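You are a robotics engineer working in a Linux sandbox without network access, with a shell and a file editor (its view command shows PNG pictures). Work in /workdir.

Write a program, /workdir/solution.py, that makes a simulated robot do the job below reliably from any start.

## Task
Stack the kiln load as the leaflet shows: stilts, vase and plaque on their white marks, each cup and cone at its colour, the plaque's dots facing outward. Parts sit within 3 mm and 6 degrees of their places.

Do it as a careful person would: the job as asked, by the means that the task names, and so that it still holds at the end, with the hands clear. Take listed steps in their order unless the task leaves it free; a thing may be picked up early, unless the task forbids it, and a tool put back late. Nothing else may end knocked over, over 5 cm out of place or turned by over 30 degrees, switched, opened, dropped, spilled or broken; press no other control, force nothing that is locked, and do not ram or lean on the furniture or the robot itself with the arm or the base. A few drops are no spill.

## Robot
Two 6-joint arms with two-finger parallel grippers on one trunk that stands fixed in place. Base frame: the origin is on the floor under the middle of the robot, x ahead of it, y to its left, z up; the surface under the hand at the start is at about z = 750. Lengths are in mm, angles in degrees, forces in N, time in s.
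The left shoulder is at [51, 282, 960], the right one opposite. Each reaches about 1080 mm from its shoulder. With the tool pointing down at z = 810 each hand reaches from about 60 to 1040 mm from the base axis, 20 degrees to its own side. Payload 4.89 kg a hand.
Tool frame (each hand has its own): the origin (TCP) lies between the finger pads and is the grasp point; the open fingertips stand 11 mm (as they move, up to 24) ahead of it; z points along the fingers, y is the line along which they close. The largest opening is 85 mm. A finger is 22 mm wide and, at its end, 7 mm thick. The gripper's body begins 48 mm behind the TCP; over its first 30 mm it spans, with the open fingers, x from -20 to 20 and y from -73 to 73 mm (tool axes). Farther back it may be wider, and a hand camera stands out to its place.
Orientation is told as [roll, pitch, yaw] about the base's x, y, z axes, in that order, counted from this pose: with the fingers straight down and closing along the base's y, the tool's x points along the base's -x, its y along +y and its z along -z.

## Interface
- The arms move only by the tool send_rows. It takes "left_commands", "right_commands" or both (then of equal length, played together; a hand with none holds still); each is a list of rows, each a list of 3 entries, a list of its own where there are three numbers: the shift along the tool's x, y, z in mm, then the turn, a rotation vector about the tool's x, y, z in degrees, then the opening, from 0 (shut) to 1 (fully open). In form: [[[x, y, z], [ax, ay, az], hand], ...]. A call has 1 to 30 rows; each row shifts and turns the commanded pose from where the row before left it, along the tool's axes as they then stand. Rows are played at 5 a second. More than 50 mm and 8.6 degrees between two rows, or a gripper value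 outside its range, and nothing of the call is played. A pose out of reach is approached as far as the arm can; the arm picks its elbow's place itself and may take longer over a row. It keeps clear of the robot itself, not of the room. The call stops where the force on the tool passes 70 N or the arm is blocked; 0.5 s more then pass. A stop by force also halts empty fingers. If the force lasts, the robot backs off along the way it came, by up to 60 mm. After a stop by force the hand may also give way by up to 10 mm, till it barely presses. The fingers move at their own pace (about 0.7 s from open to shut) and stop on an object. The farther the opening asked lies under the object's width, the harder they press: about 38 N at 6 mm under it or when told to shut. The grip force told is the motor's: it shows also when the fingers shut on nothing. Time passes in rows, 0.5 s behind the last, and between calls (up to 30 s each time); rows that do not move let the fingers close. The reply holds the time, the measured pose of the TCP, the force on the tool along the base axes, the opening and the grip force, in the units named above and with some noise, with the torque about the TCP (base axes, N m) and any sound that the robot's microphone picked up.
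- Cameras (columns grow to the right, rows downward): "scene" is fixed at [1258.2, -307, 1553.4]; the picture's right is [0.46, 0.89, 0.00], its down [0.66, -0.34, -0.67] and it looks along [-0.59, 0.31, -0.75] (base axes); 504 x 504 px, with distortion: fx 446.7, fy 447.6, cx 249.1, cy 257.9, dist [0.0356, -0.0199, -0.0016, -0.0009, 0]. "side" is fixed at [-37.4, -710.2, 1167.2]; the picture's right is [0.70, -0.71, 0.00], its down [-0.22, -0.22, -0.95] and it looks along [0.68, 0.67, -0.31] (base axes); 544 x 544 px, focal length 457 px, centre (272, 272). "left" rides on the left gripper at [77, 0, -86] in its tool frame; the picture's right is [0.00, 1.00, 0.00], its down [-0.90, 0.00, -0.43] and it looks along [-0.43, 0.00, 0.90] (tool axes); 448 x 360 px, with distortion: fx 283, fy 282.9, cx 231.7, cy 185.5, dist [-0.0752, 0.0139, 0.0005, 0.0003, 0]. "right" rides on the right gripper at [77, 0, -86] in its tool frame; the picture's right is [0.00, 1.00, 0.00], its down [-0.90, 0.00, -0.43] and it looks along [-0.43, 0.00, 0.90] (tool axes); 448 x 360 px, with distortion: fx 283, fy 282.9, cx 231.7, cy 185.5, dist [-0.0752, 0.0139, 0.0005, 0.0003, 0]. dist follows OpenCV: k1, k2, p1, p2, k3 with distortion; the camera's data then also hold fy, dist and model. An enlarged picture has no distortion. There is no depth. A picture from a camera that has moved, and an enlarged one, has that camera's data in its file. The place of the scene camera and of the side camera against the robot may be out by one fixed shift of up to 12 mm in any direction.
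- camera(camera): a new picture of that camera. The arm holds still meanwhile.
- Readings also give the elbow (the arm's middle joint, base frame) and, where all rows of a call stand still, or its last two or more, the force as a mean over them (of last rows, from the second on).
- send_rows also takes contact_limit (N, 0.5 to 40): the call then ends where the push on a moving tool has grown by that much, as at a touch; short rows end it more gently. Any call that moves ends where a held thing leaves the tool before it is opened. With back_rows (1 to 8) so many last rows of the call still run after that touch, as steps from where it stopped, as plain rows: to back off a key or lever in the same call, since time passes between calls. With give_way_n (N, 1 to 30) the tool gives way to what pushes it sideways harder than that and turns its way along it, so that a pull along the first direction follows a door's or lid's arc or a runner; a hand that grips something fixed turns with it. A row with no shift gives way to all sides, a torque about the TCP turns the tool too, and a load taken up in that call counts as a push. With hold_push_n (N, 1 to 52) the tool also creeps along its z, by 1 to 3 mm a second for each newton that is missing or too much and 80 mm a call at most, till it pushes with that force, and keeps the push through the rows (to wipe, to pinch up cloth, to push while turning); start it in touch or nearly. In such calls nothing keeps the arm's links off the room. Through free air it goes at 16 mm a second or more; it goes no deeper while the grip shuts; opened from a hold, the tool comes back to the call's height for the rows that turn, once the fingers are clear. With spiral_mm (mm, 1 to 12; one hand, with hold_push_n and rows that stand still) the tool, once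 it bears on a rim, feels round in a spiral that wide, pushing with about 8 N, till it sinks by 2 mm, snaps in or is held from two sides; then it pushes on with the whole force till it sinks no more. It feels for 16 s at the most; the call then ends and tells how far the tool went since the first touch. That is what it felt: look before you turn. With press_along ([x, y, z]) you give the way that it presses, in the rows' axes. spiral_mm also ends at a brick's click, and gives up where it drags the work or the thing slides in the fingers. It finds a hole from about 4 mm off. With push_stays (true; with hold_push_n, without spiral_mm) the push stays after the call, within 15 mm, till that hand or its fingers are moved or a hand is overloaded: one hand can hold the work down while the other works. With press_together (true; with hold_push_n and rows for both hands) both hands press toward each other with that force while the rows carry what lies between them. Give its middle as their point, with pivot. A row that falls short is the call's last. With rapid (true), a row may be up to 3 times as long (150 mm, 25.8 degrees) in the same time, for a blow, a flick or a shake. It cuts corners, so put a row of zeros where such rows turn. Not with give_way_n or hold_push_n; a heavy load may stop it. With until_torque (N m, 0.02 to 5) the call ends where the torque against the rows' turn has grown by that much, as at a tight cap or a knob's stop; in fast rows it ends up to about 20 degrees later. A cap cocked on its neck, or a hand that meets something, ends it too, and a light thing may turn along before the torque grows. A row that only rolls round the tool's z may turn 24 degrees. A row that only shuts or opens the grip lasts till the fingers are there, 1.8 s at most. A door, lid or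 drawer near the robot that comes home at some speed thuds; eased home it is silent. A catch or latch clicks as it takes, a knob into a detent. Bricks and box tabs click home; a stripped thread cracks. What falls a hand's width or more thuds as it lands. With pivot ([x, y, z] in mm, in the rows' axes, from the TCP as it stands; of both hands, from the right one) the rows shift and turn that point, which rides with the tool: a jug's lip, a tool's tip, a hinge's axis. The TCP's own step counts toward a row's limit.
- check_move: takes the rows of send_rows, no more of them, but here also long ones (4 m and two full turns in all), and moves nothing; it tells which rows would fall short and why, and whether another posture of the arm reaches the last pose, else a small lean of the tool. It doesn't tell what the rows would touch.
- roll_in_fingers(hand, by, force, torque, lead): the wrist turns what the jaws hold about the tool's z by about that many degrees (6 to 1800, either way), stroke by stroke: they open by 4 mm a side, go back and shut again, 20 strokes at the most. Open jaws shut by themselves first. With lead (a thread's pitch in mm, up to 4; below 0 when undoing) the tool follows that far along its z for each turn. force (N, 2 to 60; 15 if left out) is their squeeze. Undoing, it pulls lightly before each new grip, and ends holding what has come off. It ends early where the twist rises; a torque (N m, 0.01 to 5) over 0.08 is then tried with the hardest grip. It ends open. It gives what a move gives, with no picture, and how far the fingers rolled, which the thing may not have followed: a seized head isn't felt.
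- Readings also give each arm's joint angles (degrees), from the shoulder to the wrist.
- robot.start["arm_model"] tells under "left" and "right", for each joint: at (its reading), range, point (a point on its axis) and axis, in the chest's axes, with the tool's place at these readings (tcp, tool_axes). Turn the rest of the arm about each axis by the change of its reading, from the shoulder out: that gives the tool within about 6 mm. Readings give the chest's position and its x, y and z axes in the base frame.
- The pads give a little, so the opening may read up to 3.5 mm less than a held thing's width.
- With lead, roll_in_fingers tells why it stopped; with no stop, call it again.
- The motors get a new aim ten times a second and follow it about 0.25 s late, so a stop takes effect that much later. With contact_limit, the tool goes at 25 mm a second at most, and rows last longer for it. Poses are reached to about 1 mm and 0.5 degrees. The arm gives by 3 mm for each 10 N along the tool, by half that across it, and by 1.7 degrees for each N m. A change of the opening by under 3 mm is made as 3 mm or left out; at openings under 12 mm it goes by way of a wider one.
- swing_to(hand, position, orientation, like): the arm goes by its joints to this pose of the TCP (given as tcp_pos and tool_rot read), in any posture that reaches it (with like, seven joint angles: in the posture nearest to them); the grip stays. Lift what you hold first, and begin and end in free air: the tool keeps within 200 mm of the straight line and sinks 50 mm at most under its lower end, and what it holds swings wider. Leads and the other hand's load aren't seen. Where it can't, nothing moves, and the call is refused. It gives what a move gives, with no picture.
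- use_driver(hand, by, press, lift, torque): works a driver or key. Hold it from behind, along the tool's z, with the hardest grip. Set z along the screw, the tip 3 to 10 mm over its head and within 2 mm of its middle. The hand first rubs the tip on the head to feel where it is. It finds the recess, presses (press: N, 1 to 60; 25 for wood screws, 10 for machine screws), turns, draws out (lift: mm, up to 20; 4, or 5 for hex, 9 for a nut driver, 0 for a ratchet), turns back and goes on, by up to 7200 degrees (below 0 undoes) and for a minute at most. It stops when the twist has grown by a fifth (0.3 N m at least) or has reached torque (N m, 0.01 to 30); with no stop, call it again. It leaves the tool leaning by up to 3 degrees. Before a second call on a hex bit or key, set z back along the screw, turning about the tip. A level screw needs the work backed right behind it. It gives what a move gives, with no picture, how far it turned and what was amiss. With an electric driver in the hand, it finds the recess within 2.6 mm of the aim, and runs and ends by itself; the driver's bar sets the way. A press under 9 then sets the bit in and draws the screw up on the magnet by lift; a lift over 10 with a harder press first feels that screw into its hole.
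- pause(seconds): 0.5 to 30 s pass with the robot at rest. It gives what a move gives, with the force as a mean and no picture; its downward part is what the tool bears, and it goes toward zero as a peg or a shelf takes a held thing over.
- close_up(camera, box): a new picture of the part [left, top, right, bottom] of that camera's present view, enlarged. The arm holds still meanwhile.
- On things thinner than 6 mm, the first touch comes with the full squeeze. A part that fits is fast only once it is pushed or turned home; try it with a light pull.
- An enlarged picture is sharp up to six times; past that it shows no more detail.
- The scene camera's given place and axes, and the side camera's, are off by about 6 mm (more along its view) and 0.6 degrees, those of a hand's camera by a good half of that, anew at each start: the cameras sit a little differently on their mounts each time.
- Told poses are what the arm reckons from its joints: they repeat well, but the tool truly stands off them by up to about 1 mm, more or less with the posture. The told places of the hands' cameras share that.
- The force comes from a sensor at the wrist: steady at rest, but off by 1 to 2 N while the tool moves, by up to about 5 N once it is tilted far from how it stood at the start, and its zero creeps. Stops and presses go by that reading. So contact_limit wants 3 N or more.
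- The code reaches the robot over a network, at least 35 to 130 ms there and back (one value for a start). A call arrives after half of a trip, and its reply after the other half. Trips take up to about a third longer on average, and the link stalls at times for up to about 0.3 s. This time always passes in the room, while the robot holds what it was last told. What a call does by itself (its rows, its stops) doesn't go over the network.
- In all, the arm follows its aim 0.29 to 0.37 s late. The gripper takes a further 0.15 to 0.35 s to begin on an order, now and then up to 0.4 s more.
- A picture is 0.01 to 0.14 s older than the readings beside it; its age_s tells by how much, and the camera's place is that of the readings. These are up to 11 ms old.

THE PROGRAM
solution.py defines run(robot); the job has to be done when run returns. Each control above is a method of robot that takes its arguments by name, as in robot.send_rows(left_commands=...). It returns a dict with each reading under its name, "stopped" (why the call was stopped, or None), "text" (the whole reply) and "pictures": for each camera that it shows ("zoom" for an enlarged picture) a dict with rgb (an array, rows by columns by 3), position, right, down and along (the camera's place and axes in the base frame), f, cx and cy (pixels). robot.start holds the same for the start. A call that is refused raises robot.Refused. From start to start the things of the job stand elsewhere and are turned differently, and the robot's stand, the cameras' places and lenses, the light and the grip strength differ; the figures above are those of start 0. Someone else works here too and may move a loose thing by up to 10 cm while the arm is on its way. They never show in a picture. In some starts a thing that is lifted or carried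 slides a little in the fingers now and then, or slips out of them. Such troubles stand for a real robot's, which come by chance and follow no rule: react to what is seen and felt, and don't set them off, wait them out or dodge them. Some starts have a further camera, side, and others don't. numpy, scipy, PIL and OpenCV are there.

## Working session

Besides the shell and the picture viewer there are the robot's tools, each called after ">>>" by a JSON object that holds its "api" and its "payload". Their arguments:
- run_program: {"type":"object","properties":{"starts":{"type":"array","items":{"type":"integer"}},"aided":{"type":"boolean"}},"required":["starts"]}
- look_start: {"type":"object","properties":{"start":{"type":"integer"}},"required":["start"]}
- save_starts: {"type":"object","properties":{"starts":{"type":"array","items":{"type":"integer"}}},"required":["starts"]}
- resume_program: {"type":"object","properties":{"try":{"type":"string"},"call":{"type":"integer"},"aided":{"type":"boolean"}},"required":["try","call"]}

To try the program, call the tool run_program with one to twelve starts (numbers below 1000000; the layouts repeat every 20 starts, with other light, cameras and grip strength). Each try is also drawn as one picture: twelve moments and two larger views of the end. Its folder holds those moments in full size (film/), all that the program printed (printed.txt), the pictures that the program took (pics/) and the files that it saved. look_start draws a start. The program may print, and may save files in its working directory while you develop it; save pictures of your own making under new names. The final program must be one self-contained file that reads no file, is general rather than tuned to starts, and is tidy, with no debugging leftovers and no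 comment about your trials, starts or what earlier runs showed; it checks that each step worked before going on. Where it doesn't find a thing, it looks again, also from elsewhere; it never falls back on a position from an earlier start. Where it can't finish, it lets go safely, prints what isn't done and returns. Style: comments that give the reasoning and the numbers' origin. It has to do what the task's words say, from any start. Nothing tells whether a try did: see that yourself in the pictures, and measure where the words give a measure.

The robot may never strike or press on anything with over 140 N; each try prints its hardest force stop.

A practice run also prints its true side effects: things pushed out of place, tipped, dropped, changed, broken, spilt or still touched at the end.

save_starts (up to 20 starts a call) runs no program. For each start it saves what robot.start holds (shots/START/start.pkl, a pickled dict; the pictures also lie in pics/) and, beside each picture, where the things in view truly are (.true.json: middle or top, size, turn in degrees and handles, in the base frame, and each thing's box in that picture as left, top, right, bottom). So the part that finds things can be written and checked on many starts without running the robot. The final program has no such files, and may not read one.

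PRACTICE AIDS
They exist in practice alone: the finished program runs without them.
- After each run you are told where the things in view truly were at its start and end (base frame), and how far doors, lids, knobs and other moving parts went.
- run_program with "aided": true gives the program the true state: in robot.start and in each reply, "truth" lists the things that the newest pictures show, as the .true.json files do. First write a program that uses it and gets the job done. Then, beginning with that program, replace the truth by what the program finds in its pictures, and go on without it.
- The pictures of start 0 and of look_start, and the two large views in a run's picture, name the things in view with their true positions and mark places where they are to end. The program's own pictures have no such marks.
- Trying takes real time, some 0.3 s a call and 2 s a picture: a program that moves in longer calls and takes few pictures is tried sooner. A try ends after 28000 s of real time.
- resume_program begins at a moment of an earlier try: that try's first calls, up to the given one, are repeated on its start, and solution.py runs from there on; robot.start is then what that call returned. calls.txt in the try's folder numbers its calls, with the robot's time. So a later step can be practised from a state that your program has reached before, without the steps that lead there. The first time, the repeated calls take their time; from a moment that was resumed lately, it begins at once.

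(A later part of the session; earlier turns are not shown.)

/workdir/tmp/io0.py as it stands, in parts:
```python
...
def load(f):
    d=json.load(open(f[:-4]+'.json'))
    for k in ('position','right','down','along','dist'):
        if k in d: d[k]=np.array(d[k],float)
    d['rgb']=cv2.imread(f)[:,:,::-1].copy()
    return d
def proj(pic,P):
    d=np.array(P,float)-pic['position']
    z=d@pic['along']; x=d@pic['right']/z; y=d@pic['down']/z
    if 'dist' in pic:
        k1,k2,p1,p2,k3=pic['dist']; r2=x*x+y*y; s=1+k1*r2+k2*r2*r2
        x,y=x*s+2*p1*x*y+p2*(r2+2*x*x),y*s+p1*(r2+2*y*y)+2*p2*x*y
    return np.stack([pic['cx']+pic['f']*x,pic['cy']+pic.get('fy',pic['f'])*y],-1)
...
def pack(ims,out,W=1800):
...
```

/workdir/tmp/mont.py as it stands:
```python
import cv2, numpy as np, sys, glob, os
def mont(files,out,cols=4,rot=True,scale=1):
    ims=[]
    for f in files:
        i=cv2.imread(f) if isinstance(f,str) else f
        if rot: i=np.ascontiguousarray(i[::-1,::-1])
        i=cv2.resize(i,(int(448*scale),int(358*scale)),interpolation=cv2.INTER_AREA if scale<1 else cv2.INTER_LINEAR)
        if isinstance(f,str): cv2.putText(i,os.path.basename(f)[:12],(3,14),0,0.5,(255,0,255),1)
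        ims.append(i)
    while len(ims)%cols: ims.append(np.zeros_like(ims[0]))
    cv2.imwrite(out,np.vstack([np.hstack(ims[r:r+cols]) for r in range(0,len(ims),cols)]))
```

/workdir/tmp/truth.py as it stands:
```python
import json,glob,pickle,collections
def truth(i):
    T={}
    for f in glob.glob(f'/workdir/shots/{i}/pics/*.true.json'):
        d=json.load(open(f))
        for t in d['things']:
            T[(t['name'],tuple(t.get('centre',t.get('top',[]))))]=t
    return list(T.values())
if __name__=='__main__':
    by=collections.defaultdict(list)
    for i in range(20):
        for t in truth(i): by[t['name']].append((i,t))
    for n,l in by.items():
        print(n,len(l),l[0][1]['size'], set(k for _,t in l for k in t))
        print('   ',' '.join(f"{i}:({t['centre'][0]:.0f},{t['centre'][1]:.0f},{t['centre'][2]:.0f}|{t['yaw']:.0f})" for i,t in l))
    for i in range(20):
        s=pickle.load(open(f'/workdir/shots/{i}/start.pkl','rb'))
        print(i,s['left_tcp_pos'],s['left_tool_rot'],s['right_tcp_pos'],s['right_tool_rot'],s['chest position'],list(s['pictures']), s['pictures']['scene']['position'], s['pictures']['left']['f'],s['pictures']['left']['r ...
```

View /workdir/tmp/a.png

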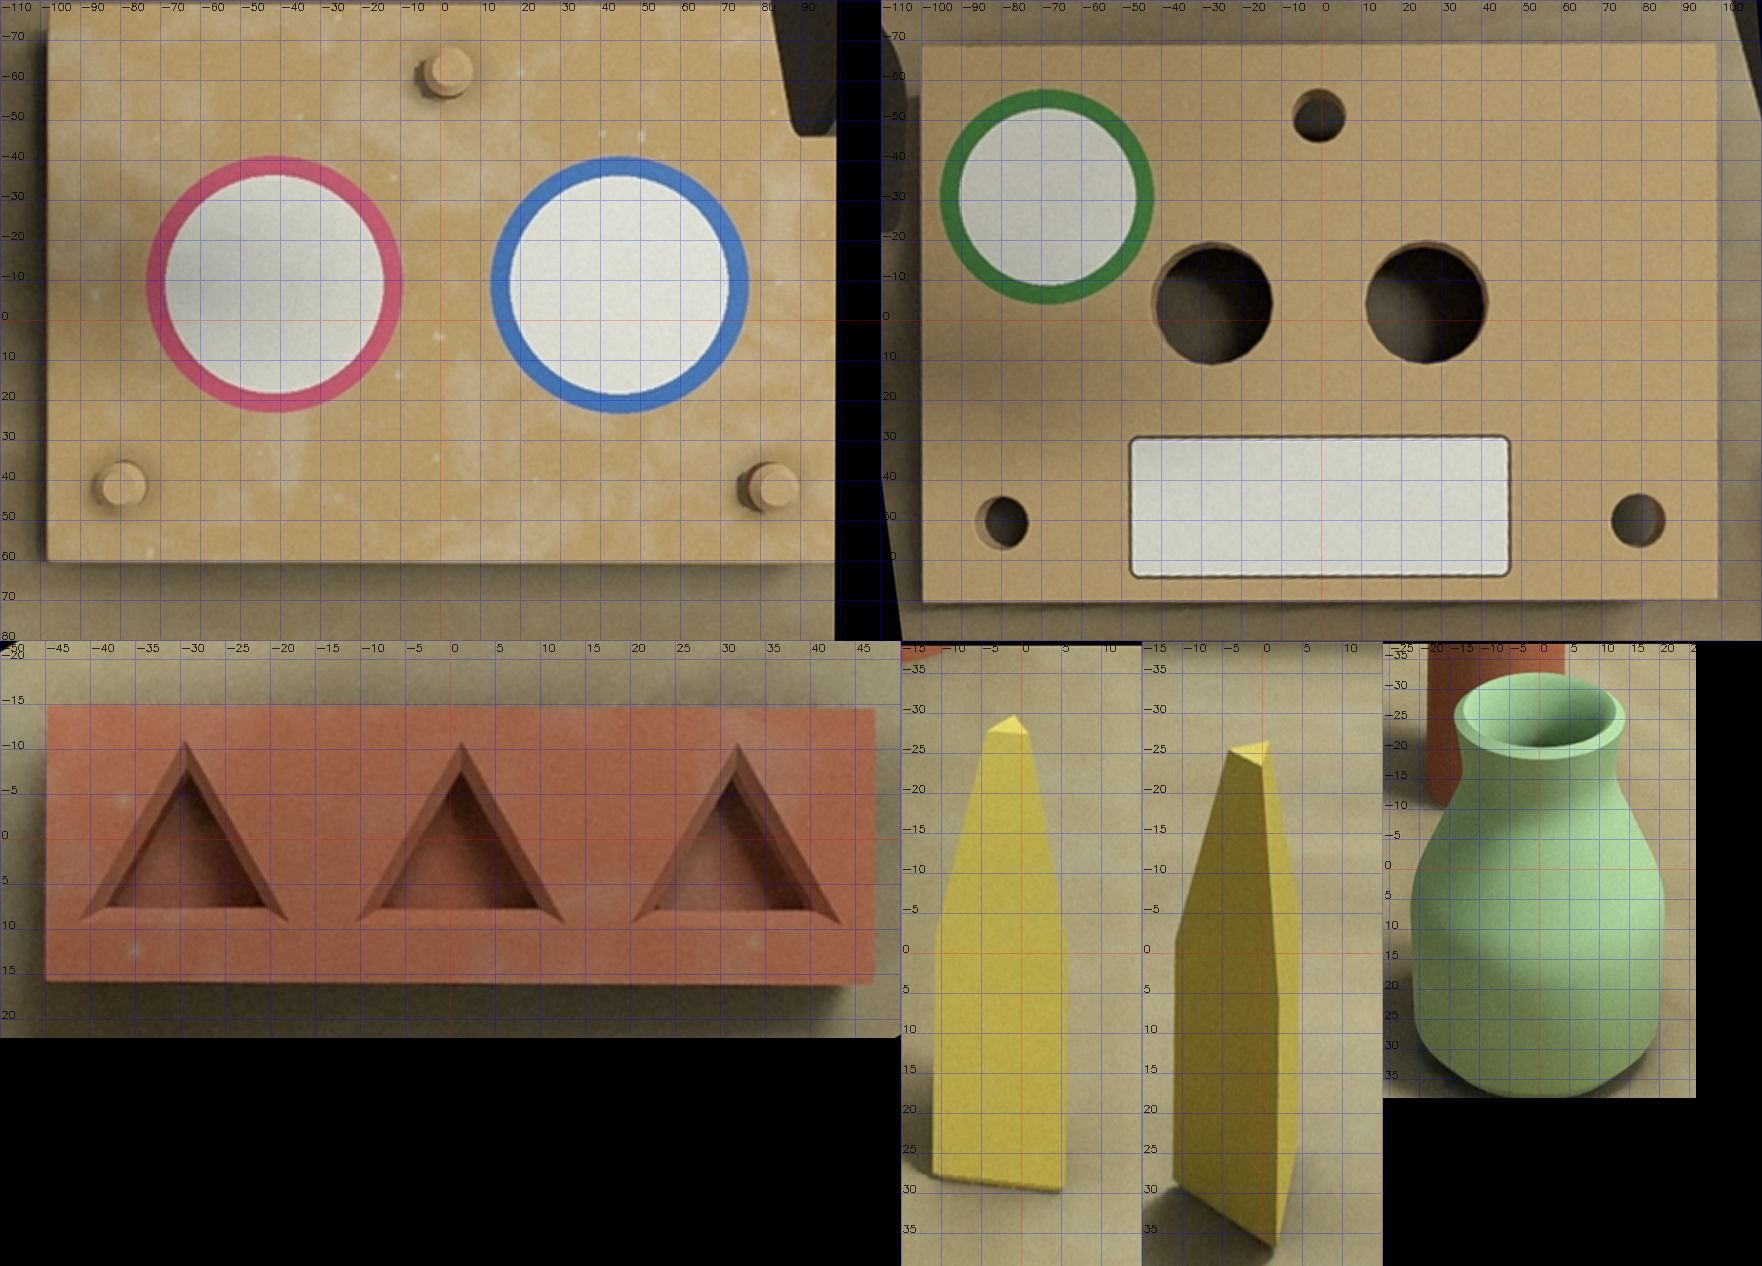

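```bash
cd /workdir
cat > tmp/col.py <<'EOF'
import sys; sys.path.insert(0,'/workdir/tmp')
from io0 import *
from truth import truth
import collections
S=collections.defaultdict(list)
for s in range(1,13):
    T=truth(s); tabs=[]
    for f in sorted(glob.glob(f'runs/006_start{s}/pics/*t.png')):
        if '000_' in f: continue
        p=load(f); im=cv2.GaussianBlur(p['rgb'].astype(np.float32),(0,0),0.8)+4
        lg=np.log(im); ch=np.stack([lg[...,0]-lg[...,1],lg[...,1]-lg[...,2],lg[...,1]],-1)
        X,Y=np.meshgrid(np.arange(350,850,10),np.arange(-480,500,10)); q=proj(p,np.stack([X,Y,0*X+750],-1)).reshape(-1,2).astype(int)
        q=q[(q[:,0]>0)&(q[:,0]<448)&(q[:,1]>0)&(q[:,1]<225)]
        tab=np.median(ch[q[:,1],q[:,0]],0); tabs.append(tab)
        S['table']+=list(ch[q[::40,1],q[::40,0]]-tab)
        for t in T:
            c=np.array(t['centre']); n=t['name']
            if 'cover' in n: c=c+[-30,0,5]
            if 'shelf' in n: c=c+[20,-70,5]
            if 'plaque' in n: a=np.radians(t['yaw']); c=c+[15*np.cos(a),15*np.sin(a),8]
            u=proj(p,c)
            if 'cup' in n or 'vase' in n:
                d=p['position']-c; d[2]=0
                if np.linalg.norm(d)<200: continue
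                u=proj(p,c+d/np.linalg.norm(d)*22)
            if 5<u[0]<443 and 5<u[1]<225: S[n].append(ch[int(u[1]+.5),int(u[0]+.5)]-tab)
    print(s,np.round(np.mean(tabs[0::2],0),2),np.round(np.std(tabs[0::2],0),3),np.round(np.mean(tabs[1::2],0),2))
im=np.full((900,1100,3),255,np.uint8)
cols={'table':(160,160,160),'tall':(0,0,0),'short':(0,0,200),'stilt':(200,200,0),'pink cup':(200,100,255),'blue':(255,0,0),'shelf':(0,140,200),'cover':(100,50,0),'green':(0,180,0),'plaque':(0,80,255),'yellow':(0,220,220),'pink wit':(255,0,255)}
for g in np.arange(-1,1.5,0.1):
    cv2.line(im,(int(400+g*700),0),(int(400+g*700),900),(230,230,230)); cv2.line(im,(0,int(450-g*500)),(1100,int(450-g*500)),(230,230,230))
    cv2.putText(im,f'{g:.1f}',(int(400+g*700),12),0,0.4,(0,0,0)); cv2.putText(im,f'{g:.1f}',(0,int(450-g*500)),0,0.4,(0,0,0))
for n,v in S.items():
    v=np.array(v); print(n,len(v),np.round(np.percentile(v,[5,50,95],axis=0).T,2).tolist())
    c=[cols[k] for k in cols if k in n][0]
    for a in v: cv2.circle(im,(int(400+a[0]*700),int(450-a[1]*500)),2,c,-1)
cv2.imwrite('tmp/a.png',im)
EOF
python3 tmp/col.py
```

```text
1 [0.21 0.34 4.91] [0.005 0.006 0.063] [0.21 0.36 4.92]
2 [0.17 0.33 4.9 ] [0.005 0.016 0.111] [0.16 0.3  4.89]
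3 [0.14 0.3  5.01] [0.003 0.002 0.055] [0.16 0.3  4.99]
4 [0.14 0.3  4.91] [0.004 0.004 0.039] [0.14 0.32 4.94]
5 [0.11 0.29 5.04] [0.002 0.006 0.067] [0.05 0.22 5.06]
6 [0.08 0.24 4.96] [0.003 0.003 0.092] [0.09 0.24 4.97]
7 [0.12 0.28 4.97] [0.003 0.003 0.054] [0.13 0.3  5.11]
8 [0.12 0.34 4.9 ] [0.007 0.003 0.058] [0.07 0.33 5.09]
9 [0.18 0.36 4.86] [0.009 0.002 0.025] [0.14 0.35 4.96]
10 [0.15 0.3  4.99] [0.001 0.004 0.034] [0.13 0.28 5.05]
11 [0.16 0.3  4.97] [0.004 0.008 0.034] [0.19 0.36 5.09]
12 [0.13 0.31 5.03] [0.004 0.002 0.058] [0.11 0.28 4.99]
table 4135 [[-0.11, -0.0, 0.05], [-0.22, 0.0, 0.06], [-0.41, 0.0, 0.26]]
kiln cover 31 [[-0.14, -0.13, -0.11], [-0.26, -0.25, -0.23], [-0.35, -0.2, 0.05]]
yellow witness cone 22 [[-0.02, 0.04, 0.07], [0.19, 0.56, 0.67], [-0.26, -0.02, 0.17]]
pink witness cone 33 [[0.1, 0.24, 0.32], [-0.28, -0.22, -0.13], [-0.51, -0.21, 0.35]]
tall kiln prop 85 [[-0.12, -0.06, -0.01], [-0.2, -0.13, -0.04], [-0.2, 0.13, 0.53]]
kiln stilt 72 [[-0.1, -0.09, -0.08], [-0.19, -0.18, -0.15], [0.01, 0.16, 0.28]]
kiln shelf 24 [[0.02, 0.04, 0.05], [0.04, 0.05, 0.07], [0.08, 0.14, 0.32]]
short kiln prop 89 [[0.36, 0.41, 0.47], [0.06, 0.12, 0.23], [-0.9, -0.62, -0.29]]
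cone plaque 38 [[0.33, 0.37, 0.4], [0.01, 0.05, 0.07], [-0.4, -0.25, -0.1]]
unfired pink cup 11 [[0.14, 0.16, 0.2], [-0.17, -0.14, -0.09], [-0.41, -0.13, 0.06]]
unfired green vase 17 [[-0.27, -0.23, -0.2], [0.06, 0.13, 0.19], [-0.46, -0.16, 0.08]]
unfired blue cup 8 [[-0.32, -0.3, -0.24], [-0.4, -0.39, -0.34], [-0.16, -0.04, 0.2]]
```

View /workdir/tmp/a.png

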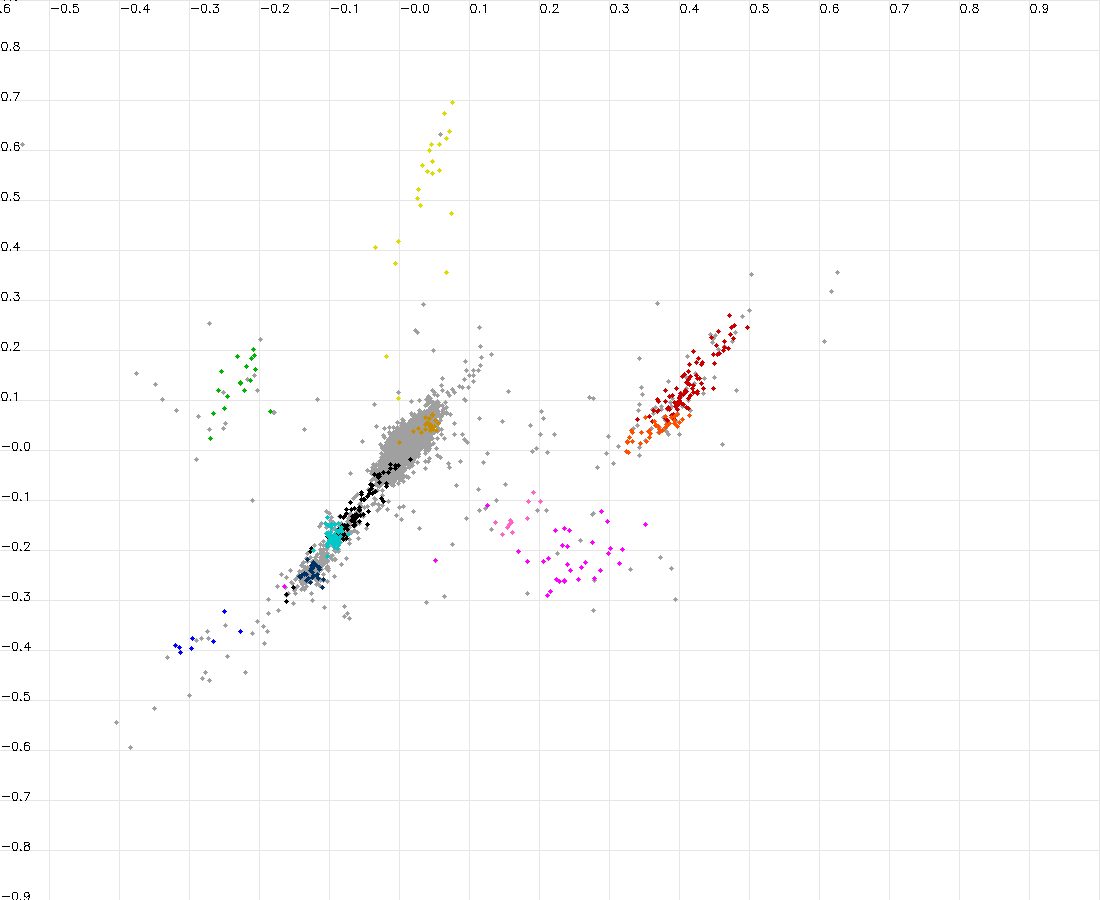

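```bash
mkdir -p /workdir/src; cd /workdir/src; cat > 10_geometry.py <<'EOF'
import itertools

import cv2
import numpy as np
from scipy.optimize import least_squares
from scipy.spatial import ConvexHull
from scipy.spatial.transform import Rotation

TABLE = 750.0  # height of the table top, from the robot's description


class Trouble(Exception):
    """A step did not work; the message says what was seen or felt."""


# ---------------------------------------------------------------------------------------
# Poses are 4 x 4 matrices; lengths are in mm and angles in degrees throughout.
# ---------------------------------------------------------------------------------------

def pose(rotation, position=(0, 0, 0)):
    out = np.eye(4)
    out[:3, :3], out[:3, 3] = rotation, position
    return out


def shift(x=0.0, y=0.0, z=0.0):
    return pose(np.eye(3), (x, y, z))


def turn(axis, degrees):
    return pose(Rotation.from_euler(axis, degrees, degrees=True).as_matrix())


def twist(six):
    """The pose given by a shift and a rotation vector."""
    return pose(Rotation.from_rotvec(six[3:], degrees=True).as_matrix(), six[:3])


def untwist(matrix):
    return np.r_[matrix[:3, 3], Rotation.from_matrix(matrix[:3, :3]).as_rotvec(degrees=True)]


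def inverse(matrix):
    return pose(matrix[:3, :3].T, -matrix[:3, :3].T @ matrix[:3, 3])


def moved(matrix, points):
    return np.asarray(points) @ matrix[:3, :3].T + matrix[:3, 3]


def wrap(angle, period=360.0):
    return (angle + period / 2) % period - period / 2


def heading(vector):
    return np.degrees(np.arctan2(vector[1], vector[0]))


def lean(matrix):
    """The angle between a pose's z axis and the vertical, 0 when upright."""
    return np.degrees(np.arccos(np.clip(matrix[2, 2], -1, 1)))


def level(matrix):
    """The same place and heading, standing exactly upright."""
    return shift(*matrix[:3, 3]) @ turn("z", heading(matrix[:3, 0]))


def circle(radius, z, x=0.0, y=0.0, corners=36, first=0.0):
    angles = np.radians(first + np.arange(corners) * 360 / corners)
    return np.c_[x + radius * np.cos(angles), y + radius * np.sin(angles), np.full(corners, z)]


def triangle(side, z, x=0.0, y=0.0):
    """An equilateral triangle about its centroid, with a corner along +y."""
    return circle(side / np.sqrt(3), z, x, y, corners=3, first=90)


def rectangle(length, width, z, y=0.0):
    return np.array([[a * length / 2, y + b * width / 2, z]
                     for a, b in ((1, 1), (-1, 1), (-1, -1), (1, -1))])


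def box(xs, ys, zs):
    return np.array(list(itertools.product(xs, ys, zs)), float)


def lathe(profile, x=0.0, y=0.0):
    return np.vstack([circle(radius, z, x, y) for radius, z in profile])


def dotted(loop, spacing):
    """Evenly spaced points along a closed polygon, and the direction at each."""
    steps = np.roll(loop, -1, axis=0) - loop
    lengths = np.linalg.norm(steps, axis=1)
    ends = np.cumsum(lengths)
    count = max(3, int(ends[-1] / spacing))
    along = (np.arange(count) + 0.5) * ends[-1] / count
    edge = np.searchsorted(ends, along)
    directions = steps[edge] / lengths[edge, None]
    return loop[edge] + directions * (along - ends[edge] + lengths[edge])[:, None], directions


class Shape:
    """A body as a union of convex pieces, with the lines that show on its surface."""

    def __init__(self, pieces, lines=()):
        self.pieces, self.lines = list(pieces), list(lines)
        self.planes = [np.unique(ConvexHull(p).equations.round(4), axis=0) for p in self.pieces]
        self.points = np.vstack(self.pieces)
        low, high = self.points.min(axis=0), self.points.max(axis=0)
        self.height = high[2]
        self.middle = (low + high) / 2
        self.radius = np.linalg.norm(self.points - self.middle, axis=1).max()

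    def hides(self, eye, points, margin):
        """Which points the body, grown by the margin, hides from the eye (body frame)."""
        hidden = np.zeros(len(points), bool)
        rays = points - eye
        share = np.clip(rays @ (self.middle - eye) / (rays ** 2).sum(axis=1), 0, 1)
        miss = np.linalg.norm(eye + share[:, None] * rays - self.middle, axis=1)
        near = miss < self.radius + 3 * abs(margin)
        for planes in self.planes if near.any() else ():
            outside = planes[:, :3] @ eye + planes[:, 3] - margin
            rate = rays[near] @ planes[:, :3].T
            crossing = -outside / np.where(rate == 0, 1e-9, rate)
            enters = np.where(rate < 0, crossing, 0).max(axis=1)
            leaves = np.where(rate >= 0, crossing, 1).min(axis=1)
            hidden[near] |= np.maximum(enters, 0) < np.minimum(leaves, 1)
        return hidden

EOF
cat > 20_parts.py <<'EOF'

# ---------------------------------------------------------------------------------------
# The kit. Sizes were measured in enlarged pictures. A part's origin is the middle of its
# foot; seen from the kiln's front, x points to the right and y to the back.
# ---------------------------------------------------------------------------------------

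POSTS = ((0.0, 51.0), (-80.0, -51.0), (80.0, -51.0))  # pegs, props and the plates' holes
RINGS = ((-43.5, 0.0), (43.5, 0.0))                   # the cups' marks on the slab
VASE_MARK = (-68.5, 31.0)                             # the shelf's two white marks
PLAQUE_MARK = (0.0, -46.5)
FINGER_HOLES = ((-27.0, 4.0), (27.0, 4.0))            # a plate is lifted by the web between
SOCKETS = ((-30.0, -2.3), (0.0, -2.3), (30.0, -2.3))  # in the plaque, corners to the back
SOCKET_FLOOR = 4.0
SPIGOT = 17.0                                         # a prop's spigot above its shoulder
SPIKES = circle(13.5, 0, corners=3)[:, :2]            # on a stilt


def plate(marks=()):
    holes = [circle(6.7, 9, *at) for at in POSTS] + [circle(15.5, 9, *at) for at in FINGER_HOLES]
    return Shape([box((-100, 100), (-70, 70), (0, 9))], [rectangle(200, 140, 9), *holes, *marks])


def prop(shoulder):
    top = shoulder + SPIGOT
    return Shape([lathe([(13.2, 0), (14, 0.8), (14, shoulder - 0.8), (13.2, shoulder)]),
                  lathe([(5.75, shoulder), (5.75, top - 2), (3.75, top)])],
                 [circle(3.75, top)])


def cone():
    foot, waist, tip = triangle(16, 0), triangle(16, 30), triangle(5, 54)
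    ridges = [np.array([a[k], b[k]]) for a, b in ((foot, waist), (waist, tip)) for k in range(3)]
    return Shape([np.vstack([foot, waist, tip])], [tip, *ridges])


SLAB = Shape([box((-100, 100), (-70, 70), (0, 18))]
             + [lathe([(5.75, 18), (5.75, 23), (4.5, 24)], *at) for at in POSTS],
             [circle(r, 18, *at) for at in RINGS for r in (27.5, 32)])
SHELF = plate([circle(22.3, 9, *VASE_MARK), circle(27, 9, *VASE_MARK),
               rectangle(94, 34, 9, PLAQUE_MARK[1])])
COVER = plate()
RACK = Shape([box((-65, 65), (-19, 19), (0, 12))],
             [rectangle(130, 38, 12)] + [circle(10.3, 12, x) for x in (-44, 0, 44)])
STILT = Shape([lathe([(24, 0), (24, 10.5), (21.5, 13)])]
              + [lathe([(3, 13), (1, 18)], *at) for at in SPIKES],
              [circle(21.5, 13)])
CUP = Shape([lathe([(19, 0), (24, 6), (25, 24), (24, 44), (23, 46)])], [circle(20.5, 46)])
VASE = Shape([lathe([(15, 0), (19.7, 5), (20.3, 20), (19.5, 28), (12.5, 42)]),
              lathe([(12.5, 42), (13.7, 50), (13, 52)])])
PLAQUE = Shape([box((-45, 45), (-15, 15), (0, 16))],
               [rectangle(90, 30, 16)] + [triangle(22.8, 16, *at) for at in SOCKETS])
TALL_PROP, SHORT_PROP, CONE = prop(84), prop(69), cone()


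def tip_reach(opening):
    """How far the fingertips stand ahead of the TCP: they swing on links of 57 mm."""
    return 24.2 - 57 + np.sqrt(57 ** 2 - (opening / 2 - 6) ** 2)


def gripper(opening):
    """The hand in its tool frame, as the other hand's camera shows it from two sides."""
    pad, tip = opening / 2, tip_reach(opening)
    pieces = [box((-20, 20), (-38, 38), (-47, -95)),    # palm
              lathe([(39, -95), (39, -240)]),           # body and force sensor
              box((38, 98), (-22, 22), (-81, -114)),    # camera
              box((-55, -28), (-19, 19), (-81, -120))]  # connector
    for side in (1, -1):
        pieces += [np.vstack([box((-11, 11), side * np.array([pad, pad + 7]), [tip]),
                              box((-11, 11), side * np.array([pad, pad + 13]),
                                  (tip - 12, tip - 40))]),
                   np.vstack([box((-14, 14), side * np.array([pad, pad + 32]), [tip - 41]),
                              box((-14, 14), side * np.array([30, 61 + pad / 5]), [-90])]),
                   np.vstack([box((-20, 20), side * np.array([pad, pad + 14]), [tip - 38]),
                              box((-20, 20), side * np.array([5, 20]), [-80])])]
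    return Shape(pieces)

EOF
cat > 30_views.py <<'EOF'

# ---------------------------------------------------------------------------------------
# Pictures, and measuring a body in them by its edges
# ---------------------------------------------------------------------------------------

class View:
    """An undistorted picture from a hand's camera, with the hand that shows in it."""

    def __init__(self, picture, camera, tool, opening):
        self.rgb = picture["rgb"].astype(np.float32)
        self.size = np.array(self.rgb.shape[1::-1])
        self.f, self.centre = picture["f"], np.array([picture["cx"], picture["cy"]])
        self.told, self.camera, self.tool = camera_pose(picture), camera, tool
        self.hand = gripper(opening)
        red, green, blue = cv2.split(cv2.GaussianBlur(self.rgb, (0, 0), 0.8))
        # Colour differences count double: shadows change the brightness but not the hue.
        self.channels = cv2.merge([(red + green + blue) / 3, 2 * (red - green), 2 * (green - blue)])

    @property
    def pose(self):
        return self.told @ self.camera.mount

    def project(self, points, camera=None):
        local = moved(inverse(self.pose if camera is None else camera), points)
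        return self.centre + self.f * local[..., :2] / np.maximum(local[..., 2:], 1)

    def scale(self, point):
        """Pixels to the millimetre at a point."""
        return self.f / max(moved(inverse(self.pose), point)[2], 1)

    def shows(self, points, bodies=()):
        """Which points lie in the picture, clear of the hand and of these (shape, pose)."""
        pixels = self.project(points)
        seen = ((pixels > 3) & (pixels < self.size - 4)).all(axis=1)
        for shape, at, margin in [(self.hand, self.tool, 1.5), *((s, a, -0.3) for s, a in bodies)]:
            back = inverse(at)
            seen[seen] = ~shape.hides(moved(back, self.pose[:3, 3]), moved(back, points[seen]),
                                      margin)
        return seen

    def outline(self, shape, at):
        """Each piece's silhouette, as a loop of points in the body's frame."""
        return [piece[cv2.convexHull(self.project(moved(at, piece)).astype(np.float32),
                                     returnPoints=False)[:, 0]] for piece in shape.pieces]


def camera_pose(picture):
    axes = np.column_stack([picture["right"], picture["down"], picture["along"]])
    return pose(Rotation.from_matrix(axes).as_matrix(), picture["position"])


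def sample(image, pixels):
    pixels = np.float32(pixels)
    return cv2.remap(image, pixels[..., 0], pixels[..., 1], cv2.INTER_LINEAR,
                     borderMode=cv2.BORDER_REPLICATE)


class Edges:
    """What a view shows across the lines where a body at some pose would have its edges."""

    def __init__(self, view, shape, at, others, reach):
        self.view = view
        self.scale = view.scale(moved(at, shape.middle))
        loops = view.outline(shape, at) + shape.lines
        points, directions = (np.vstack(a) for a in
                              zip(*(dotted(loop, max(1.0, 6 / self.scale)) for loop in loops)))
        seen = view.shows(moved(at, points), [(shape, at), *others])
        self.points = points[seen]
        self.pixels = view.project(moved(at, self.points))
        along = view.project(moved(at, self.points + 0.1 * directions[seen])) - self.pixels
        along /= np.linalg.norm(along, axis=1, keepdims=True) + 1e-9
        self.normals = along[:, ::-1] * (1, -1)
        self.half = int(reach * self.scale) + 4
        self.strength = np.zeros((len(self.points), 2 * self.half + 1), np.float32)
        if len(self.points):
            across = np.arange(-self.half - 1, self.half + 2)[:, None] * self.normals[:, None]
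            # Averaging along the edge takes out the camera's grain.
            profile = np.mean([sample(view.channels, (self.pixels + k * along)[:, None] + across)
                               for k in (-3, -1.5, 0, 1.5, 3)], axis=0)
            self.strength = np.linalg.norm(profile[:, 2:] - profile[:, :-2], axis=2) / 2
        # An edge stands out from the slope around it, which a shadow's soft rim doesn't.
        # Grain leaves about 1 grey level a pixel, so from 2.5 on it counts as half sure.
        floor = cv2.morphologyEx(self.strength, cv2.MORPH_OPEN, np.ones((1, 11), np.uint8)) \
            if len(self.points) else 0
        sharp = (self.strength - floor) ** 2
        self.sureness = sharp / (sharp + 2.5 ** 2)

    def offsets(self, at, camera=None):
        """How far, in pixels across each line, the edges move when the body stands at `at`."""
        pixels = self.view.project(moved(at, self.points), camera)
        return ((pixels - self.pixels) * self.normals).sum(axis=1)

    def nearest(self, spread):
        """The best edge near each line: its offset in pixels, and how sure it is."""
        left, mid, right = self.strength[:, :-2], self.strength[:, 1:-1], self.strength[:, 2:]
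        steps = np.arange(1 - self.half, self.half)
        weight = (self.sureness[:, 1:-1] * ((mid >= left) & (mid > right))
                  * np.exp(-0.5 * (steps / spread) ** 2))
        best = np.arange(len(mid)), (weight * mid ** 0.3).argmax(axis=1)
        bend = np.minimum(left[best] - 2 * mid[best] + right[best], -1e-6)
        return steps[best[1]] + np.clip((left[best] - right[best]) / (2 * bend), -1, 1), weight[best]


def fit(views, shape, guess, play, others=(), frame=None):
    """Measure a body: its pose, and the share of its edges that the views confirm.

    `play` tells how far the guess may be out along and about the axes of `frame` (the
    body's own if left out). All poses in that range are tried before the best is polished.
    """
    frame = guess @ shift(*shape.middle) if frame is None else frame
    play = np.array(play, float)
    free = np.flatnonzero(play)

    def placed(values):
        six = np.zeros(6)
        six[free] = values
        return frame @ twist(six) @ inverse(frame) @ guess

    swing = shape.radius + np.linalg.norm(moved(guess, shape.middle) - frame[:3, 3])
    reach = np.linalg.norm(play[:3]) + swing * np.radians(np.linalg.norm(play[3:]))
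    edges = [Edges(view, shape, guess, others, reach) for view in views]
    edges = [e for e in edges if len(e.points) > 10]
    if not edges:
        return guess, 0.0
    rates = [np.array([e.offsets(placed(0.1 * unit)) * 10 for unit in np.eye(len(free))])
             for e in edges]
    # The grid is as fine as 2 pixels where 6000 trials allow it.
    counts = play[free] * np.sqrt((np.hstack(rates) ** 2).mean(axis=1))
    coarse = 1.0
    while np.prod(2 * (counts / coarse / 2).round() + 1) > 6000:
        coarse *= 1.15
    grid = np.array(list(itertools.product(*(
        np.arange(-n, n + 1) * p / max(n, 1)
        for p, n in zip(play[free], (counts / coarse / 2).round())))))
    votes = 0
    for e, rate in zip(edges, rates):
        soft = cv2.GaussianBlur(e.sureness, (0, 1), 0.8 * coarse)
        index = np.clip((grid @ rate).round().astype(int) + e.half, 0, 2 * e.half)
        votes = votes + soft[np.arange(len(soft)), index].sum(axis=1)
    values = grid[np.argmax(votes)]

    for spread in (3.0 * coarse, 2.5, 1.5):
        edges = [Edges(e.view, shape, placed(values), others, 2.5 * spread / e.scale) for e in edges]
        found = [e.nearest(spread) for e in edges]

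        def misfit(trial):
            return np.concatenate([(e.offsets(placed(trial)) - offset) * np.sqrt(weight)
                                   for e, (offset, weight) in zip(edges, found)]
                                  + [0.5 * trial / play[free]])

        values = least_squares(misfit, values, loss="cauchy", f_scale=spread / 3, max_nfev=15).x
    confirmed = np.concatenate([weight * (abs(e.offsets(placed(values)) - offset) < 1.5)
                                for e, (offset, weight) in zip(edges, found)])
    return placed(values), confirmed.mean() if len(confirmed) else 0.0


def calibrate(camera, views, slab, others):
    """Find how a camera really sits on its hand from views of the slab; return the slab.

    The told mount is out by about 4 mm and 0.4 degrees. Views from several sides and
    heights agree on one place for the slab only with the true mount.
    """
    poses = [fit([view], SLAB, slab, (9, 9, 4, 0, 0, 3), others)[0] for view in views]
    spread = np.r_[[4.0] * 3, [0.4] * 3, 20, 20, 2, 10]
    values = np.r_[untwist(camera.mount), np.zeros(4)]

    def placed(trial):
        return slab @ shift(*trial[6:9]) @ turn("z", trial[9])

    for window in (3.0, 2.0, 1.5):
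        edges = [Edges(view, SLAB, at, others, 3) for view, at in zip(views, poses)]
        found = [e.nearest(window) for e in edges]

        def misfit(trial):
            # Edges count in tenths: those of one view share that view's error of pose.
            return np.concatenate(
                [(e.offsets(placed(trial), e.view.told @ twist(trial[:6])) - offset)
                 * np.sqrt(weight) for e, (offset, weight) in zip(edges, found)]
                + [2 * trial / spread])

        values = least_squares(misfit, values, loss="soft_l1", x_scale=spread).x
        camera.mount = twist(values[:6])
        poses = [fit([view], SLAB, placed(values), (1, 1, 1, 0, 0, 0.5), others)[0]
                 for view in views]
    scatter = max(np.linalg.norm((at - placed(values))[:2, 3]) for at in poses)
    return placed(values), scatter

EOF
cat > 40_search.py <<'EOF'

# ---------------------------------------------------------------------------------------
# Finding things anywhere on the table
# ---------------------------------------------------------------------------------------

CELL = 2.0                                    # of the maps; a wide view resolves 1.6 mm
MAP_X = np.arange(200.0, 1120.0, CELL)        # all of the table that the hands can reach
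MAP_Y = np.arange(-700.0, 760.0, CELL)


def log_chroma(rgb):
    red, green, blue = cv2.split(np.log(cv2.GaussianBlur(rgb, (0, 0), 0.8) + 4))
    return red - green, green - blue


def commonest_chroma(views):
    """The wood's colour as one camera renders it: the commonest colour in wide views."""
    a, b = (np.concatenate(c).ravel() for c in zip(*(log_chroma(view.rgb) for view in views)))
    counts, a_bins, b_bins = np.histogram2d(a, b, 100, ((-0.3, 0.7), (-0.2, 0.8)),
                                            weights=np.concatenate([v.rgb for v in views])[..., 1].ravel())
    i, j = np.unravel_index(cv2.GaussianBlur(counts, (0, 0), 2).argmax(), counts.shape)
    near = (abs(a - a_bins[i]) < 0.05) & (abs(b - b_bins[j]) < 0.08)
    return np.median(a[near]), np.median(b[near])


def colour_maps(view):
    """How much each pixel looks like each of the kit's colours, from 0 to 1.

    Colours are taken against the wood's, which cancels the light and the camera's cast.
    `warm` runs from blue through grey and wood to yellow, `rosy` from green to red. The
    parts read (warm, rosy): terracotta (0.27, 0.3), pink (-0.06, 0.25), green (0, -0.26),
    yellow (0.5, -0.23), blue (-0.48, -0.08), cream and grey (-0.1 to -0.28, 0).
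    """
    a, b = (c - wood for c, wood in zip(log_chroma(view.rgb), view.camera.wood))
    warm, rosy = 0.47 * a + 0.88 * b, 0.88 * a - 0.47 * b

    def ramp(value, none, full):
        return np.clip((value - none) / (full - none), 0, 1).astype(np.float32)

    neutral = ramp(abs(rosy), 0.1, 0.05)
    return {"terracotta": ramp(rosy, 0.1, 0.2) * ramp(warm - 0.4 * rosy, -0.06, 0.02),
            "pink": ramp(rosy, 0.05, 0.14) * ramp(warm - 0.4 * rosy, 0.02, -0.06),
            "green": ramp(rosy, -0.07, -0.16) * ramp(warm + rosy, 0.1, 0) * ramp(warm, -0.3, -0.2),
            "yellow": ramp(rosy, -0.05, -0.13) * ramp(warm + rosy, -0.02, 0.08),
            "blue": ramp(warm + rosy, -0.33, -0.45) * ramp(warm - rosy, -0.15, -0.25),
            "pale": ramp(warm, -0.03, -0.11) * ramp(warm, -0.42, -0.34) * neutral,
            "wood": ramp(warm, -0.13, -0.09) * neutral}


def hand_mask(view):
    """1 where the picture shows the room, 0 where it shows the fingers."""
    mask = np.ones(view.size[::-1], np.float32)
    for loop in view.outline(view.hand, view.tool)[4:]:
        cv2.fillConvexPoly(mask, np.int32(view.project(moved(view.tool, loop))), 0)
    return cv2.erode(mask, np.ones((9, 9), np.uint8))


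def from_above(view, image, z):
    """An image of a view, laid out on the map as if all that it shows lay at height z."""
    corners = np.float32([[0, 0], [1, 0], [1, 1], [0, 1]]) * 50
    foot = view.pose[:2, 3] + 100 * view.pose[:2, 2]
    cells = (foot + corners - (MAP_X[0], MAP_Y[0])) / CELL
    pixels = view.project(np.c_[foot + corners, np.full(4, z)])
    to_pixels = cv2.getPerspectiveTransform(np.float32(cells), np.float32(pixels))
    return cv2.warpPerspective(image, to_pixels, (len(MAP_X), len(MAP_Y)),
                               flags=cv2.INTER_LINEAR | cv2.WARP_INVERSE_MAP)


def find_flat(views, shape, z, taken=()):
    """The pose at which a flat thing's lines, with its foot at z, best match the views.

    Edges are kept as directions with the angle doubled, so that light and dark don't matter.
    """
    field, cover = 0, 0
    for view in views:
        flat = from_above(view, view.channels, z + shape.lines[0][0, 2])
        seen = cv2.erode(from_above(view, hand_mask(view), z + shape.lines[0][0, 2]),
                         np.ones((5, 5), np.uint8))
        gx, gy = (cv2.Sobel(flat, -1, *order) / 8 for order in ((1, 0), (0, 1)))
        doubled = np.dstack([(gx * gx - gy * gy).sum(axis=2), (2 * gx * gy).sum(axis=2)])
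        field = field + doubled * (seen / ((gx * gx + gy * gy).sum(axis=2) + 4.0 ** 2))[..., None]
        cover = cover + seen
    field = cv2.GaussianBlur(field / np.maximum(cover, 1)[..., None], (0, 0), 1.2)
    points, directions = (np.vstack(a) for a in zip(*(dotted(l, CELL) for l in shape.lines)))
    half = int(shape.radius / CELL) + 2
    field = cv2.copyMakeBorder(field, *[half] * 4, cv2.BORDER_CONSTANT)
    free = np.ones(cover.shape, np.float32)
    for at in taken:
        cv2.circle(free, np.int32((at[:2, 3] - (MAP_X[0], MAP_Y[0])) / CELL), int(70 / CELL), 0, -1)
    best = (0.0, None)
    for yaw in range(0, 360, 4):
        cells = (moved(turn("z", yaw), points)[:, :2] / CELL).round().astype(int) + half
        angle = 2 * np.radians(heading(directions.T) + yaw + 90)
        stencil = np.zeros((2 * half + 1, 2 * half + 1, 2), np.float32)
        stencil[cells[:, 1], cells[:, 0]] = np.c_[np.cos(angle), np.sin(angle)] / len(points)
        _, score, _, (i, j) = cv2.minMaxLoc(cv2.matchTemplate(field, stencil, cv2.TM_CCORR) * free)
        if score > best[0]:
            best = score, shift(MAP_X[i], MAP_Y[j], z) @ turn("z", yaw)
    return best[::-1]

EOF
cd /workdir; cat > tmp/dev.py <<'EOF'
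import sys,glob,re,time,pickle; sys.path.insert(0,'/workdir/tmp')
from io0 import load, pack, plane
from truth import truth
for _f in sorted(glob.glob('/workdir/src/[0-9]*.py')): exec(compile(open(_f).read(),_f,'exec'))
np.set_printoptions(precision=2,suppress=True,linewidth=160)
class Cam:
    def __init__(s): s.mount=np.eye(4); s.wood=(0.14,0.3)
_s=pickle.load(open('/workdir/shots/0/start.pkl','rb'))
NOM=np.array([[0,-0.9031,-0.4294,77],[1,0,0,0],[0,-0.4294,0.9031,-86],[0,0,0,1.]])
def mkview(f,cam,opening=85):
    p=load(f)
    if 'dist' in p:
        K=np.array([[p['f'],0,p['cx']],[0,p['fy'],p['cy']],[0,0,1]]); K2=K.copy(); K2[1,1]=p['f']
        p['rgb']=cv2.undistort(p['rgb'],K,p['dist'],None,K2)
    return View(p,cam,camera_pose(p)@inverse(NOM),opening)
def survey(s,run='006'):
    cams={'left':Cam(),'right':Cam()}; V=[]
    for f in sorted(glob.glob(f'/workdir/runs/{run}_start{s}/pics/*t.png')):
        if '/000_' in f: continue
        V.append(mkview(f,cams['left' if 'left' in f else 'right']))
    for c in cams.values(): c.wood=commonest_chroma([v for v in V if v.camera is c])
    return V
def draw(view,bodies,scale=1,hand=False,others=()):
    im=cv2.resize(np.uint8(view.rgb[:,:,::-1]),None,fx=scale,fy=scale,interpolation=cv2.INTER_CUBIC)
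    for shape,at in bodies:
        e=Edges(view,shape,at,others,1)
        if not len(e.points): continue
        off,w=e.nearest(1.5)
        for p,o,ww in zip(e.pixels,off,w):
            cv2.circle(im,np.int32(((p+0.5)*scale-0.5)*16),14,(0,255,0) if ww>0.4 and abs(o)<1.5 else (0,0,255),-1,cv2.LINE_AA,4)
    if hand:
        for l in view.outline(view.hand,view.tool)[4:]:
            cv2.polylines(im,[np.int32(view.project(moved(view.tool,l))*scale)],True,(255,255,0),1)
    return im
def show(at): return f"({at[0,3]:.2f},{at[1,3]:.2f},{at[2,3]:.2f}|{heading(at[:3,0]):.1f} lean {lean(at):.1f})"
EOF
cat > tmp/t1.py <<'EOF'
from dev import *
ims=[]
for s in range(1,13):
    V=survey(s); t=time.time(); out=[];taken=[]
    for shape,z in ((SLAB,750),(SHELF,772),(COVER,772),(RACK,750)):
        at,sc=find_flat(V,shape,z,taken); taken.append(at); out.append((shape,at)); print(show(at),round(sc,2),end=' ')
    print(s,round(time.time()-t,1),[ (x['centre'][:2],x['yaw']) for x in truth(s) if 'shelf' in x['name']])
    if s in (3,10,12):
        wood=sum(from_above(v,v.rgb*hand_mask(v)[...,None],750) for v in V)/np.maximum(sum(from_above(v,hand_mask(v),750) for v in V),1e-3)[...,None]
        ims.append(np.uint8(wood[:,:,::-1]))
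        ims.append(draw(V[1],out,1,True))
pack(ims[0::2]+ims[1::2],'/workdir/tmp/a.png',1400)
EOF
cd tmp; python3 t1.py
```

```text
(646.00,96.00,750.00|92.0 lean 0.0) 0.86 (768.00,326.00,772.00|-88.0 lean 0.0) 0.81 (738.00,-146.00,772.00|-88.0 lean 0.0) 0.57 (608.00,-212.00,750.00|108.0 lean 0.0) 0.5 1 8.5 [([773.0, 329.0], -88.0)]
(696.00,-2.00,750.00|88.0 lean 0.0) 0.88 (826.00,276.00,772.00|-96.0 lean 0.0) 0.76 (810.00,-238.00,772.00|-88.0 lean 0.0) 0.56 (674.00,-338.00,750.00|92.0 lean 0.0) 0.58 2 8.6 [([829.0, 275.0], -95.0)]
(798.00,-2.00,750.00|92.0 lean 0.0) 0.87 (912.00,252.00,772.00|-76.0 lean 0.0) 0.81 (918.00,-236.00,772.00|-84.0 lean 0.0) 0.68 (780.00,-334.00,750.00|92.0 lean 0.0) 0.62 3 8.8 [([914.0, 255.0], -76.0)]
(652.00,0.00,750.00|92.0 lean 0.0) 0.88 (780.00,262.00,772.00|-92.0 lean 0.0) 0.77 (762.00,-280.00,772.00|-92.0 lean 0.0) 0.66 (568.00,-358.00,750.00|92.0 lean 0.0) 0.53 4 8.5 [([780.0, 261.0], -91.0)]
(652.00,98.00,750.00|88.0 lean 0.0) 0.87 (768.00,326.00,772.00|-88.0 lean 0.0) 0.75 (768.00,-144.00,772.00|-96.0 lean 0.0) 0.57 (630.00,-238.00,750.00|88.0 lean 0.0) 0.55 5 8.3 [([765.0, 329.0], -89.0)]
(702.00,0.00,750.00|92.0 lean 0.0) 0.87 (834.00,260.00,772.00|-92.0 lean 0.0) 0.8 (810.00,-220.00,772.00|-88.0 lean 0.0) 0.65 (684.00,-338.00,750.00|92.0 lean 0.0) 0.64 6 8.7 [([836.0, 261.0], -92.0)]
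(700.00,0.00,750.00|88.0 lean 0.0) 0.82 (804.00,236.00,772.00|-92.0 lean 0.0) 0.74 (820.00,-238.00,772.00|-92.0 lean 0.0) 0.53 (680.00,-338.00,750.00|92.0 lean 0.0) 0.49 7 8.6 [([805.0, 232.0], -90.0)]
(700.00,2.00,750.00|88.0 lean 0.0) 0.8 (828.00,220.00,772.00|-96.0 lean 0.0) 0.68 (818.00,-236.00,772.00|-88.0 lean 0.0) 0.67 (612.00,-314.00,750.00|80.0 lean 0.0) 0.56 8 8.2 [([826.0, 223.0], -95.0)]
(750.00,0.00,750.00|92.0 lean 0.0) 0.85 (870.00,270.00,772.00|-84.0 lean 0.0) 0.79 (868.00,-232.00,772.00|-92.0 lean 0.0) 0.63 (732.00,-336.00,750.00|92.0 lean 0.0) 0.54 9 8.2 [([874.0, 271.0], -85.0)]
(702.00,100.00,750.00|88.0 lean 0.0) 0.89 (832.00,322.00,772.00|-88.0 lean 0.0) 0.74 (804.00,-136.00,772.00|-92.0 lean 0.0) 0.56 (670.00,-188.00,750.00|92.0 lean 0.0) 0.54 10 8.4 [([832.0, 324.0], -86.0)]
(746.00,0.00,750.00|88.0 lean 0.0) 0.85 (880.00,218.00,772.00|-92.0 lean 0.0) 0.75 (854.00,-260.00,772.00|-104.0 lean 0.0) 0.6 (724.00,-332.00,750.00|92.0 lean 0.0) 0.54 11 8.2 [([883.0, 219.0], -90.0)]
(702.00,2.00,750.00|92.0 lean 0.0) 0.83 (828.00,226.00,772.00|-96.0 lean 0.0) 0.76 (834.00,-216.00,772.00|-88.0 lean 0.0) 0.65 (692.00,-300.00,750.00|92.0 lean 0.0) 0.58 12 8.0 [([829.0, 227.0], -96.0)]
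```

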